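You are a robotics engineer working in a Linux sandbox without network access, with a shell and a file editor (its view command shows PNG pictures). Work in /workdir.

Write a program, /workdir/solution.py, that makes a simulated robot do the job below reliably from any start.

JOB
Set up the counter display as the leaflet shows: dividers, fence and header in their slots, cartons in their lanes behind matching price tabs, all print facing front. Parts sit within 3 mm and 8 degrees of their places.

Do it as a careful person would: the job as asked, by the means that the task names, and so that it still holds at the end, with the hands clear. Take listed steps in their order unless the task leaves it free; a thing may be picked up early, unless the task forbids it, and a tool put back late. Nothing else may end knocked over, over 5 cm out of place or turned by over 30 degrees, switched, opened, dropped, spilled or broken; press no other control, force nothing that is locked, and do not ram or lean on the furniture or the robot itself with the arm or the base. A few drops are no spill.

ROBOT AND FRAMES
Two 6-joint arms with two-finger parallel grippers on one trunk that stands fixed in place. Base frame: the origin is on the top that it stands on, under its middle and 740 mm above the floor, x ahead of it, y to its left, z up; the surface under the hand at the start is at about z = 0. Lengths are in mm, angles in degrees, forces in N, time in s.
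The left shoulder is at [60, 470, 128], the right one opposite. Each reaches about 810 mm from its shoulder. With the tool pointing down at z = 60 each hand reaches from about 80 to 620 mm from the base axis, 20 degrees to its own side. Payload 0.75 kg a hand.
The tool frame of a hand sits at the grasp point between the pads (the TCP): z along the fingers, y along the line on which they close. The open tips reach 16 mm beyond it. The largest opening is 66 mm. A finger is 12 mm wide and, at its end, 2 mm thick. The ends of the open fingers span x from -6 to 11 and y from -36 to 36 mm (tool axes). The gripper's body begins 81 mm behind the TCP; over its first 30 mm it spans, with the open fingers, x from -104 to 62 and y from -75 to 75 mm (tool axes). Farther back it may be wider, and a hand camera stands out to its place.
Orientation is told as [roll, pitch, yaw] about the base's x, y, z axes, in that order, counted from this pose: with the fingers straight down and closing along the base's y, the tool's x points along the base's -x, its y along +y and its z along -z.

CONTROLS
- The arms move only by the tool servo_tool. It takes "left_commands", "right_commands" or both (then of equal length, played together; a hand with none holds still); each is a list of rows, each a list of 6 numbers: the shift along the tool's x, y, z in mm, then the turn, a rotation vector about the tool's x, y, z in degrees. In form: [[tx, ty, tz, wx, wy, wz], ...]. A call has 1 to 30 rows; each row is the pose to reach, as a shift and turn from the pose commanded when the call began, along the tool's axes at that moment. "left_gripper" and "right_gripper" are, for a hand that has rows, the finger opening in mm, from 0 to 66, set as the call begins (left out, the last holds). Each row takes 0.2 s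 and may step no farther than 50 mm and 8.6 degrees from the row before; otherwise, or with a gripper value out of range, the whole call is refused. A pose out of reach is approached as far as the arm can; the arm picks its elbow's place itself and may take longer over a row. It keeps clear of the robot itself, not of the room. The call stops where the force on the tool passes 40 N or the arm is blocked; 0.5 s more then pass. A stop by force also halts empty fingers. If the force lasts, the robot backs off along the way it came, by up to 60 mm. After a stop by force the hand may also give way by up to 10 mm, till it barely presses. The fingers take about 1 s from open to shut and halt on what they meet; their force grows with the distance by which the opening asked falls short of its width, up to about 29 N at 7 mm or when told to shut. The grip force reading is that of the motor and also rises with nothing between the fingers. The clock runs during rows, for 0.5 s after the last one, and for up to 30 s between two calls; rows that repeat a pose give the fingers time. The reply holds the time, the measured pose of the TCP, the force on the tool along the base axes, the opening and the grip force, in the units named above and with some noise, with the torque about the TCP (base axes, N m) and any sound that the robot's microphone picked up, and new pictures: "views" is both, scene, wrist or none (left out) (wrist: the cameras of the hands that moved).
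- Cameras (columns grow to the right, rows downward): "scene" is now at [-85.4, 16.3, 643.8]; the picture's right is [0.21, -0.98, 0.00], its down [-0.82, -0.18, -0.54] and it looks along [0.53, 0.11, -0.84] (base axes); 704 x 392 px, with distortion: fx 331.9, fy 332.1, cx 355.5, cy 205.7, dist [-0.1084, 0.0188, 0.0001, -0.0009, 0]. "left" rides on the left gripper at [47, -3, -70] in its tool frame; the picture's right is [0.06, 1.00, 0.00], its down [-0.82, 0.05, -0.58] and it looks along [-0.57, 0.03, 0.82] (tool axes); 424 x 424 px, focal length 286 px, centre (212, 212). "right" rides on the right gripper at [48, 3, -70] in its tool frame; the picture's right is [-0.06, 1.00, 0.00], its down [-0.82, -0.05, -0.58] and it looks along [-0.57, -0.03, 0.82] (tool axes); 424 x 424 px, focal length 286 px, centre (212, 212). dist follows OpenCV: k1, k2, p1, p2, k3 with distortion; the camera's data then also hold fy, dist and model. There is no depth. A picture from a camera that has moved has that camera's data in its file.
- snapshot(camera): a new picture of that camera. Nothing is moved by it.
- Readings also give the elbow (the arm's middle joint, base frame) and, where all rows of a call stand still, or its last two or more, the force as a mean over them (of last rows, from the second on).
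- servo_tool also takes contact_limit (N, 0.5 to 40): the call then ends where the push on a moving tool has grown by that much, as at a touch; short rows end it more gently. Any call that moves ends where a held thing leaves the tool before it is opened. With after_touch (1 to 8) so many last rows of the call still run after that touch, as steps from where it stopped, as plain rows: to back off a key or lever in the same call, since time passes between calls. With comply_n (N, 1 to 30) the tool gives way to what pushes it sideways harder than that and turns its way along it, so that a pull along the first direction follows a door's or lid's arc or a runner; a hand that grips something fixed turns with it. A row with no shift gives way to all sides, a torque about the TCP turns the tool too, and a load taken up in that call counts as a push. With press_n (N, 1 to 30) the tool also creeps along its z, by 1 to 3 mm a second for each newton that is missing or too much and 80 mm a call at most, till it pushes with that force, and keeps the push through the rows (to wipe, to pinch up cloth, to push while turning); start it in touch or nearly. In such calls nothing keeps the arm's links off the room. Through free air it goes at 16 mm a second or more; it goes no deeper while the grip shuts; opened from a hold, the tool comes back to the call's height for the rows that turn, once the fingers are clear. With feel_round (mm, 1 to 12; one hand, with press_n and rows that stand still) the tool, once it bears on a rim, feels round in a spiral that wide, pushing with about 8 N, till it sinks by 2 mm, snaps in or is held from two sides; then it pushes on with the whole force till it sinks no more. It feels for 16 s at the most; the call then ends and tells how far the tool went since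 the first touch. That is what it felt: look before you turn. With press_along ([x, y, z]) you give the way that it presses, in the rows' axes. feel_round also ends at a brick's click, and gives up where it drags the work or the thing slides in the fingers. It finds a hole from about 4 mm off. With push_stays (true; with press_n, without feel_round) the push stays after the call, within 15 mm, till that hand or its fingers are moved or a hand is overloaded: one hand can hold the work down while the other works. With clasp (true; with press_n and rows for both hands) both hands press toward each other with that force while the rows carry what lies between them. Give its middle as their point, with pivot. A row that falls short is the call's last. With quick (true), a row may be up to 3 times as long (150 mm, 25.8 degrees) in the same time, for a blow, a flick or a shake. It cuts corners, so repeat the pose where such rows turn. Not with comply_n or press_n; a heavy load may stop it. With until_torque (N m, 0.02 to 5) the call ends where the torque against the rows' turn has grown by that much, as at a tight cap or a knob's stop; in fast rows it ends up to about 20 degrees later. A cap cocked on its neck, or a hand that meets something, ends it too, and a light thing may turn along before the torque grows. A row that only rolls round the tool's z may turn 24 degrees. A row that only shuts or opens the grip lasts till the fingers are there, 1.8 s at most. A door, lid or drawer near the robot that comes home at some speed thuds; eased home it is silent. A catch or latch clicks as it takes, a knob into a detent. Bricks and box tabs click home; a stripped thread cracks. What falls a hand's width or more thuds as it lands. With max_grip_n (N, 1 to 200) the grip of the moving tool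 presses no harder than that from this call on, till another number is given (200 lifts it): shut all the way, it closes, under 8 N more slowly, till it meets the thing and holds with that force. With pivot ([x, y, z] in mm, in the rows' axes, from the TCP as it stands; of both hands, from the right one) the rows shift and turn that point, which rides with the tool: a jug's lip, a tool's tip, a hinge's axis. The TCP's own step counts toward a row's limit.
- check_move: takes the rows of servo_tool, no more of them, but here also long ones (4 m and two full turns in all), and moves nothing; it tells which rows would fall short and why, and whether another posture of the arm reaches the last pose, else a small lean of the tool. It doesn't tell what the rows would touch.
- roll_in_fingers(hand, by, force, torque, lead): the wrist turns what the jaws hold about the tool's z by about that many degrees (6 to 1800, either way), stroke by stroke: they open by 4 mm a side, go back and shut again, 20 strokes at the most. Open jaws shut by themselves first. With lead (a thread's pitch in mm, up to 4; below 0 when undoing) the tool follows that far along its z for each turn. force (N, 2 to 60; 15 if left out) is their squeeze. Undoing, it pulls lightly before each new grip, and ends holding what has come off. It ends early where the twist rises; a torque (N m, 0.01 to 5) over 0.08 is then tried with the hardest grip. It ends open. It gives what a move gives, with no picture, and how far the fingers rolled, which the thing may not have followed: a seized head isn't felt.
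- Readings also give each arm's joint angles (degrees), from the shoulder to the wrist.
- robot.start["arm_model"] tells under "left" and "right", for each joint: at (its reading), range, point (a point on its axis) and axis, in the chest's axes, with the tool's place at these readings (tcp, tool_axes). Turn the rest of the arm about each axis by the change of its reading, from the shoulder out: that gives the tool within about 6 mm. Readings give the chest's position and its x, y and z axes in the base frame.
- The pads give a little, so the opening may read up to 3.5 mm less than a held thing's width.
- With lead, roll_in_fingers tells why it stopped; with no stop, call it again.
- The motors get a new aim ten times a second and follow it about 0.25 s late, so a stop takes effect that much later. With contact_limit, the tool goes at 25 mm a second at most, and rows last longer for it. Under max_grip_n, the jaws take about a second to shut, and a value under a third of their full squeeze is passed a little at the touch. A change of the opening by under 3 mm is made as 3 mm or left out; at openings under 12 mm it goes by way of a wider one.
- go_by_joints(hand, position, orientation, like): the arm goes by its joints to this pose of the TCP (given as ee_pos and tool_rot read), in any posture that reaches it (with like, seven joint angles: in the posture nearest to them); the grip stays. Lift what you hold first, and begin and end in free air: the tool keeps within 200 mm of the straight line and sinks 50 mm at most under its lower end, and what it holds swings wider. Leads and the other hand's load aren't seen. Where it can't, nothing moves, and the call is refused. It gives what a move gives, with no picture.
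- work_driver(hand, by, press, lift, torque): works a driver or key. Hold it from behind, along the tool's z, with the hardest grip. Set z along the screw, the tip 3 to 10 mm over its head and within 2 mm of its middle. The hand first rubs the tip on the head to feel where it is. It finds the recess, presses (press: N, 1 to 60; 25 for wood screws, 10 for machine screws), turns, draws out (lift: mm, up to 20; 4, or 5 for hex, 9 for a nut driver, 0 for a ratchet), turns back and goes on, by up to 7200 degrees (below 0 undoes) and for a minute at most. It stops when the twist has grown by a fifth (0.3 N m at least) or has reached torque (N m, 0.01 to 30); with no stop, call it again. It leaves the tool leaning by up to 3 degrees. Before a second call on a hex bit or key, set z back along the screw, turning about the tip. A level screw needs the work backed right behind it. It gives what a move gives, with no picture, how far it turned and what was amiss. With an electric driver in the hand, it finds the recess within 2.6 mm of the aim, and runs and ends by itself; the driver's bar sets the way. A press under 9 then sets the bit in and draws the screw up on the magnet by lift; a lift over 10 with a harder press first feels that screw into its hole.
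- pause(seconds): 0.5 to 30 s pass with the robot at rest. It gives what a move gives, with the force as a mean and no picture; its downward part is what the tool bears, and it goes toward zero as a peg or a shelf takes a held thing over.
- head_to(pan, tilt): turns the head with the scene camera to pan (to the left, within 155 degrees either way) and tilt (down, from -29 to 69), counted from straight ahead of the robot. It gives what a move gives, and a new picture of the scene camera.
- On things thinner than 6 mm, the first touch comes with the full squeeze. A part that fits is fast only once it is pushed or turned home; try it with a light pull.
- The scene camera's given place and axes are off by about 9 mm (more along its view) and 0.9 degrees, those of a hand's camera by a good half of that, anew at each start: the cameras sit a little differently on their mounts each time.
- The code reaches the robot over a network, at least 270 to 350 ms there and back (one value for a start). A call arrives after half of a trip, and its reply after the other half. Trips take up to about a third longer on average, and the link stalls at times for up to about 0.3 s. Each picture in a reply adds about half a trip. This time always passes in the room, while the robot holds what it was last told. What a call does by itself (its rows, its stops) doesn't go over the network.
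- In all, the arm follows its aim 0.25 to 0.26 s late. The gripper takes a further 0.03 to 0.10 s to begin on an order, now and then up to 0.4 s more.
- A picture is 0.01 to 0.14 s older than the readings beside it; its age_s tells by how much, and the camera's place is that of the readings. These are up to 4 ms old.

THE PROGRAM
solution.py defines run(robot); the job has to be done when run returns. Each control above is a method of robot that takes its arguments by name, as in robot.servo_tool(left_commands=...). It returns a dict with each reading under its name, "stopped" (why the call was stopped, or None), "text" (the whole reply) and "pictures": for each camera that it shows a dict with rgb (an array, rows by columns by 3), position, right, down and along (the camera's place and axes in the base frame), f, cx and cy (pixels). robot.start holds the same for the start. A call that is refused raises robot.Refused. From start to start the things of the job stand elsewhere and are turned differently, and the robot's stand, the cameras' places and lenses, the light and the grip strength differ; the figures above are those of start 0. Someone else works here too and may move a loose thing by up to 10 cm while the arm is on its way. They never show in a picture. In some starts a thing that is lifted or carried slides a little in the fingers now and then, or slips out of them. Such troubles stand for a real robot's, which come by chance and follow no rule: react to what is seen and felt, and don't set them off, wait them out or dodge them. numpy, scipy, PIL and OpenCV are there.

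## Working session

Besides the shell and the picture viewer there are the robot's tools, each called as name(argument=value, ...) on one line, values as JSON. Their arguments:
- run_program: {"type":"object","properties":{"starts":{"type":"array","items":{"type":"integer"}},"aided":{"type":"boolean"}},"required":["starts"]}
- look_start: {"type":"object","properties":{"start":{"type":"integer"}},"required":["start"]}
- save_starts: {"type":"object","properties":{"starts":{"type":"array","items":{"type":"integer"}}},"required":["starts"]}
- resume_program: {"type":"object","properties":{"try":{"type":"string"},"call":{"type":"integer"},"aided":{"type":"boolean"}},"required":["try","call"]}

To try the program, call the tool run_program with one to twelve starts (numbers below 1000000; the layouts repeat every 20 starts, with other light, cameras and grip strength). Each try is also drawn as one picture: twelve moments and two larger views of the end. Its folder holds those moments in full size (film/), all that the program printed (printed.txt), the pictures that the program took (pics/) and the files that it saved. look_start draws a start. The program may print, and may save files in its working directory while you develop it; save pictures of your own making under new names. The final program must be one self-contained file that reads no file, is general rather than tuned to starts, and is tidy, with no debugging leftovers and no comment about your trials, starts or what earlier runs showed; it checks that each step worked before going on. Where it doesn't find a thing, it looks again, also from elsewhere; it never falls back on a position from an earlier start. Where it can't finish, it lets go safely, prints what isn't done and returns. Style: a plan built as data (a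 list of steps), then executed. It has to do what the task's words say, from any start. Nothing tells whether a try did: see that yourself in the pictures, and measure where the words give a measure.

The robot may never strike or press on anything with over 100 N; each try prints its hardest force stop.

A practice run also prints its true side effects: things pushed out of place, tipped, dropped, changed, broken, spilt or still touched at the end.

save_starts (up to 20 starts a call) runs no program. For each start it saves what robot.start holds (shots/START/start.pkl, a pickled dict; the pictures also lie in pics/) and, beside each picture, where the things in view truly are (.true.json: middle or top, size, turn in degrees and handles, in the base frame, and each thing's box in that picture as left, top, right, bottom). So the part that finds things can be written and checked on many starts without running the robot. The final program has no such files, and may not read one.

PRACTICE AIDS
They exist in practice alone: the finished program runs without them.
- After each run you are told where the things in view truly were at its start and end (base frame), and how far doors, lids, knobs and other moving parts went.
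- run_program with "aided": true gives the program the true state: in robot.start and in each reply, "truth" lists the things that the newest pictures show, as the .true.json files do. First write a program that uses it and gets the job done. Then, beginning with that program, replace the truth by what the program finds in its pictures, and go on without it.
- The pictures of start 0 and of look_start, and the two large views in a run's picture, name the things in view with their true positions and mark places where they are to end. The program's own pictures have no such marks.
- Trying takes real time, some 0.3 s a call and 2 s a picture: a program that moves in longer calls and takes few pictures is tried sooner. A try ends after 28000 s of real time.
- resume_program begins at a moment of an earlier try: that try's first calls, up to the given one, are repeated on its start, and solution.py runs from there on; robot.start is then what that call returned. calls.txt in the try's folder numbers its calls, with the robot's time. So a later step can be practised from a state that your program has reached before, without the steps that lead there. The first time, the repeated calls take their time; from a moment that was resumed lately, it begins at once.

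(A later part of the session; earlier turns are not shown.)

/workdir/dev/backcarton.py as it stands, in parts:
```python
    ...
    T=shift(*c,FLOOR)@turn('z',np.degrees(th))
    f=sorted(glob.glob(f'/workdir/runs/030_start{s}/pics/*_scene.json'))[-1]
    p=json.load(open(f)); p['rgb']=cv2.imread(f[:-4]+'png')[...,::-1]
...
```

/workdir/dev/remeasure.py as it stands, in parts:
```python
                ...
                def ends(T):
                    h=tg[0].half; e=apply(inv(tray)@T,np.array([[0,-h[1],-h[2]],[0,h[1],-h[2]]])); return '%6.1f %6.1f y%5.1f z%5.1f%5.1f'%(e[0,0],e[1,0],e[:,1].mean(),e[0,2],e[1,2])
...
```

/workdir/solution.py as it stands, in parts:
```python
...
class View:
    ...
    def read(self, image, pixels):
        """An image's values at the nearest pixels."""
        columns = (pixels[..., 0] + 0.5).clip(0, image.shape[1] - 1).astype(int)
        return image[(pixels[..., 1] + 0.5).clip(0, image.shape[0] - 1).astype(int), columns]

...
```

```bash
cd /workdir/dev && python - <<'EOF'
src = open('ends030.py').read()
a, b = src.index('E={'), src.index('P=[[')
E = '''E={
580:"295 88 296 28 295 -17 296 -78|214 5|376 6|192 57 192 5 192 -48|295 58 254 58 335 58|264 5 324 4|296 -47 254 -47",
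582:"346 38 346 -22 346 -68 345 -127|265 -44|426 -45|242 7 242 -45 242 -98|345 8 304 8 385 7|314 -45 375 -46|345 -98 305 -97",
583:"345 38 346 -21|265 -44|426 -44|243 8 243 -45 242 -97|346 8 304 9 386 9|315 -44 377 -43|345 -97 304 -97 386 -97",
585:"346 38 346 -22 346 -67 346 -127|265 -44|428 -44|242 8 243 -45 242 -97|344 7 304 8 387 8|315 -45 376 -45|345 -97 305 -97",
587:"346 38 346 -22 345 -67|264 -45|426 -44|243 8 242 -45 242 -98|345 8 304 8 386 8|316 -44 377 -44|345 -97 304 -97 385 -96",
589:"295 88 296 28 295 -18 296 -78|214 5|378 6|193 58 192 5 191 -48|296 58 254 58 336 57|264 7 326 5|294 -48 254 -48",
591:"346 38 345 -22 345 -67|264 -44|428 -44|241 8 241 -45 242 -97|345 8 304 7 386 7|315 -45 377 -45|345 -96 304 -97 385 -97",
592:"345 -12 346 -72 346 -117 346 -177|264 -94|426 -94|242 -43 242 -94 242 -148|345 -42 304 -42 386 -42|316 -94 377 -94|346 -147 304 -148",
593:"345 89 345 28 345 -17 346 -77|265 6|426 6|242 58 242 6 242 -48|345 59 304 59 387 59|316 7 377 5|345 -47 305 -47",
595:"344 37 344 -23 343 -68 343 -128|263 -45|426 -45|240 7 240 -45 240 -98|343 7 302 8 384 7|312 -44 373 -47|344 -99 302 -99",
597:"345 87 345 28 345 -18 346 -78|264 5|426 5|242 57 242 5 242 -48|345 56 304 56 385 57|314 6 375 5|346 -48 304 -49",
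598:"346 38 345 -22 346 -67|265 -45|427 -44|242 7 242 -45 242 -97|344 8 304 7 387 7|316 -44 377 -45|345 -98 304 -98 385 -96"}
'''
open('ends034.py','w').write(src[:a] + E + src[b:])
open('backcarton34.py','w').write(open('backcarton.py').read().replace('ends030','ends034').replace('030_start','034_start'))
EOF
python ends034.py; python backcarton34.py | awk -F'|' '{print substr($1,1,9) $4}'
cd /workdir; md5sum solution.py runs/034_start580/solution.py
python - <<'EOF'
import cv2, glob, numpy as np
tiles=[]; mids=[]
for s in (580,582,583,585,587,589,591,592,593,595,597,598):
    fs=sorted(glob.glob(f'/workdir/runs/034_start{s}/pics/*_scene.png'))
    im=cv2.imread(fs[-1]); b,g,r=[im[...,i].astype(int) for i in range(3)]
    m=((b>g+15)&(r>g+5)&(b>60)); m[:, :250]=0; m[:,480:]=0; m[:110]=0
    ys,xs=np.nonzero(m); cx,cy=int(np.median(xs))-28,int(np.median(ys))-2
    def crop(im,label):
        t=cv2.resize(im[cy-76:cy+76,cx-66:cx+66],None,fx=2.4,fy=2.4,interpolation=cv2.INTER_CUBIC)
        cv2.putText(t,label,(4,18),0,0.6,(0,0,255),2); return t
    tiles.append(crop(im,str(s)))
    if s in (583,587,591,598):
        def red(f):
            p=cv2.imread(f)[cy:cy+76,cx-50:cx+50].astype(int); return ((p[...,2]>1.7*p[...,1])&(abs(p[...,1]-p[...,0])<15)).sum()
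        last=red(fs[-1]); f=[f for f in fs if red(f)>0.7*last][2]
        mids.append(crop(cv2.imread(f),f'{s} before cartons'))
tiles+=mids
cv2.imwrite('/workdir/pics/ends.png',np.vstack([np.hstack(tiles[i:i+4]) for i in (0,4,8,12)]))
EOF
```

```text
580 tray [295.2   5.3] 0.29 worst 2.0 straw
582 tray [345.4 -44.9] -0.03 worst 1.7 header
583 tray [345.6 -44.2] 0.14 worst 1.9 header
585 tray [345.9 -44.4] 0.07 worst 2.1 peg
587 tray [345.4 -44.6] 0.06 worst 1.8 header
589 tray [295.4   5.2] 0.07 worst 2.2 straw
591 tray [345.1 -44.4] 0.06 worst 1.8 straw
592 tray [345.3 -94.4] 0.23 worst 1.6 header
593 tray [345.2   5.8] 0.19 worst 1.8 straw
595 tray [343.5 -45.4] -0.11 worst 1.9 straw
597 tray [345.1   4.9] 0.12 worst 1.6 light
598 tray [345.5 -44.6] 0.2 worst 1.7 peg
580 0.60  bp +0.0 -0.5    ?
582 0.66  bp -0.5 +0.0    ?
583 0.66  bp -0.5 -0.5 (-0.0 -0.4)
585 0.67  bp +0.5 +0.5    ?
587 0.64  bp -1.5 +0.5 (-0.7 1.1)
589 0.57  bp -0.5 -0.5    ?
591 0.66  bp -1.5 +0.5 (-0.5 -0.1)
592 0.72  bp +1.0 +0.5    ?
593 0.64  bp -0.5 +0.0    ?
595 0.61  bp -0.5 -1.5    ?
597 0.63  bp +0.5 +0.0    ?
598 0.68  bp -1.5 +1.0 (-1.0 0.9)
6355a1e6d7694db525dd887424a54fdb  solution.py
6355a1e6d7694db525dd887424a54fdb  runs/034_start580/solution.py
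```

View /workdir/pics/ends.png

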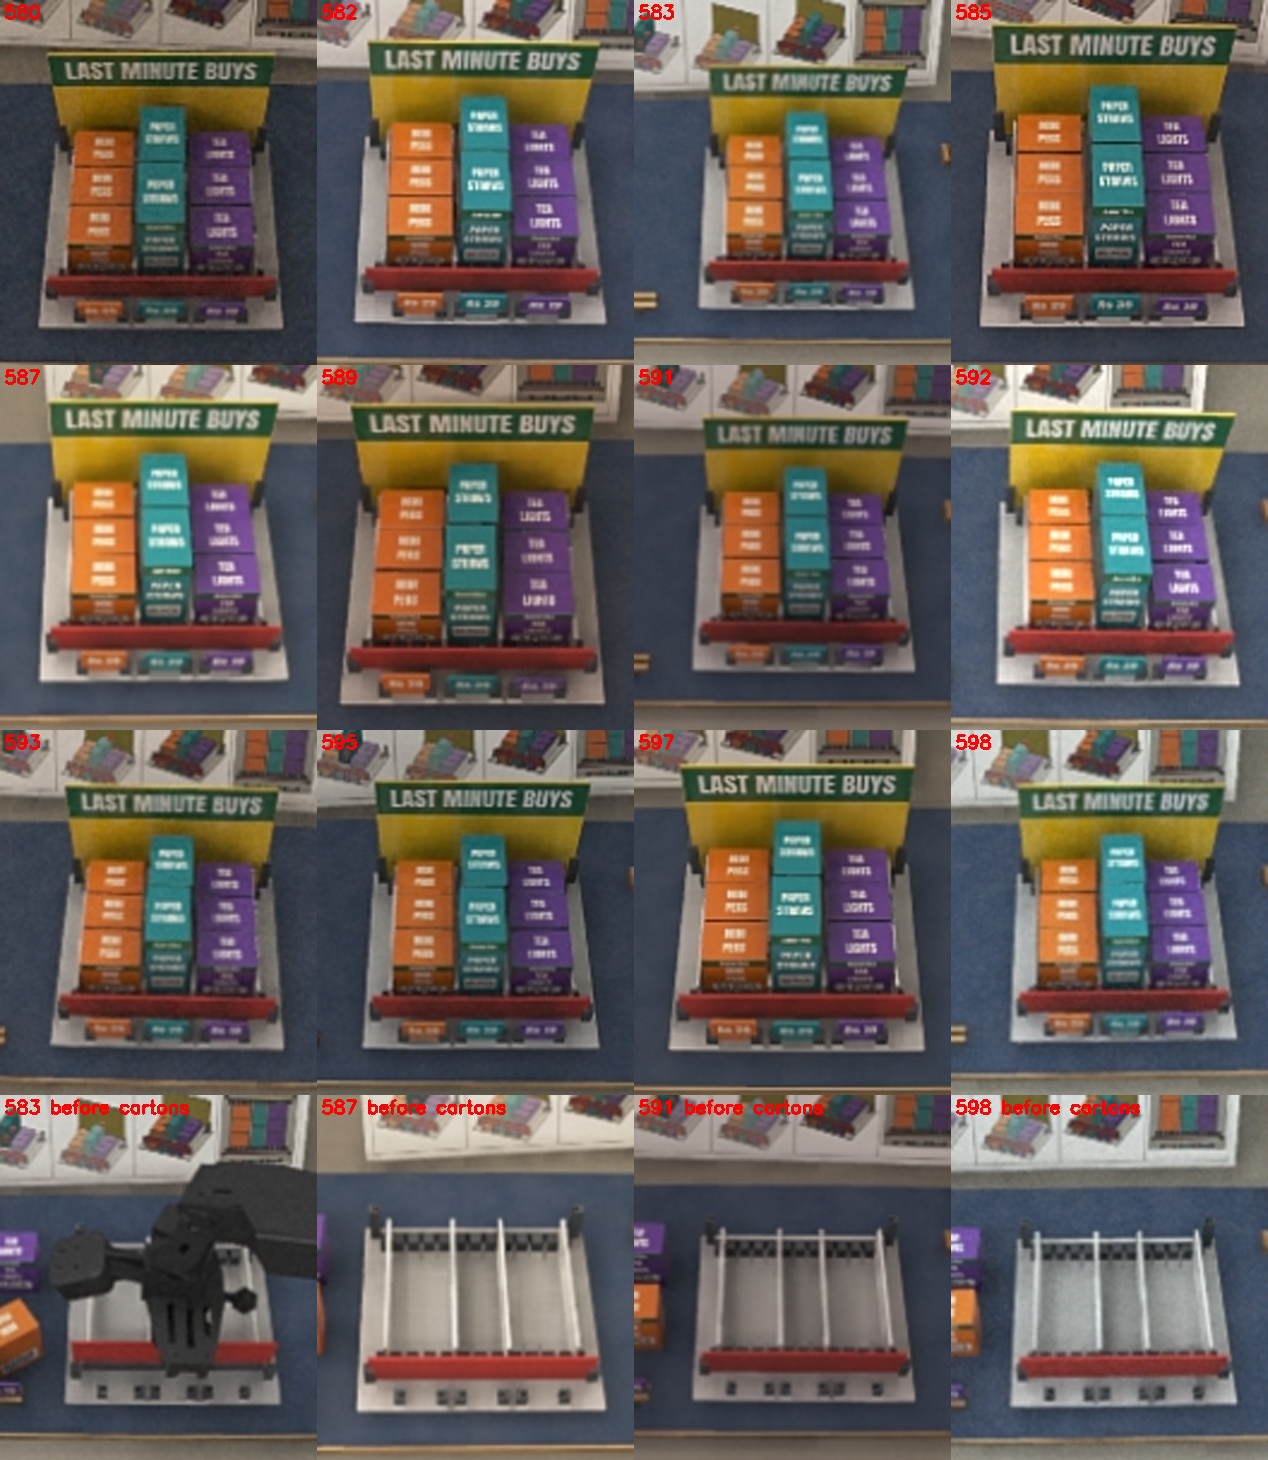

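View /workdir/runs/034_start583/film.png

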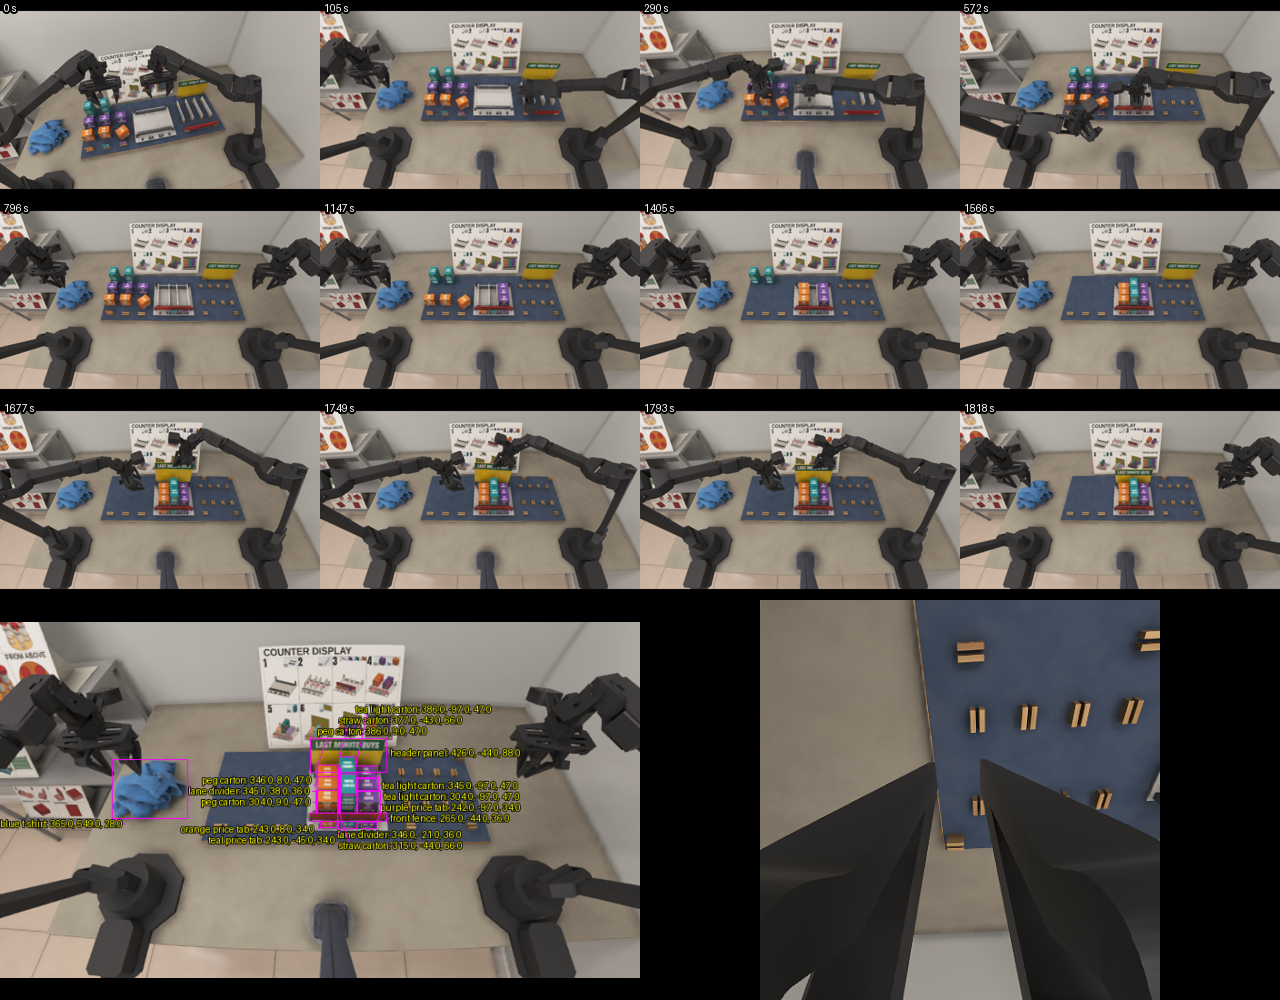

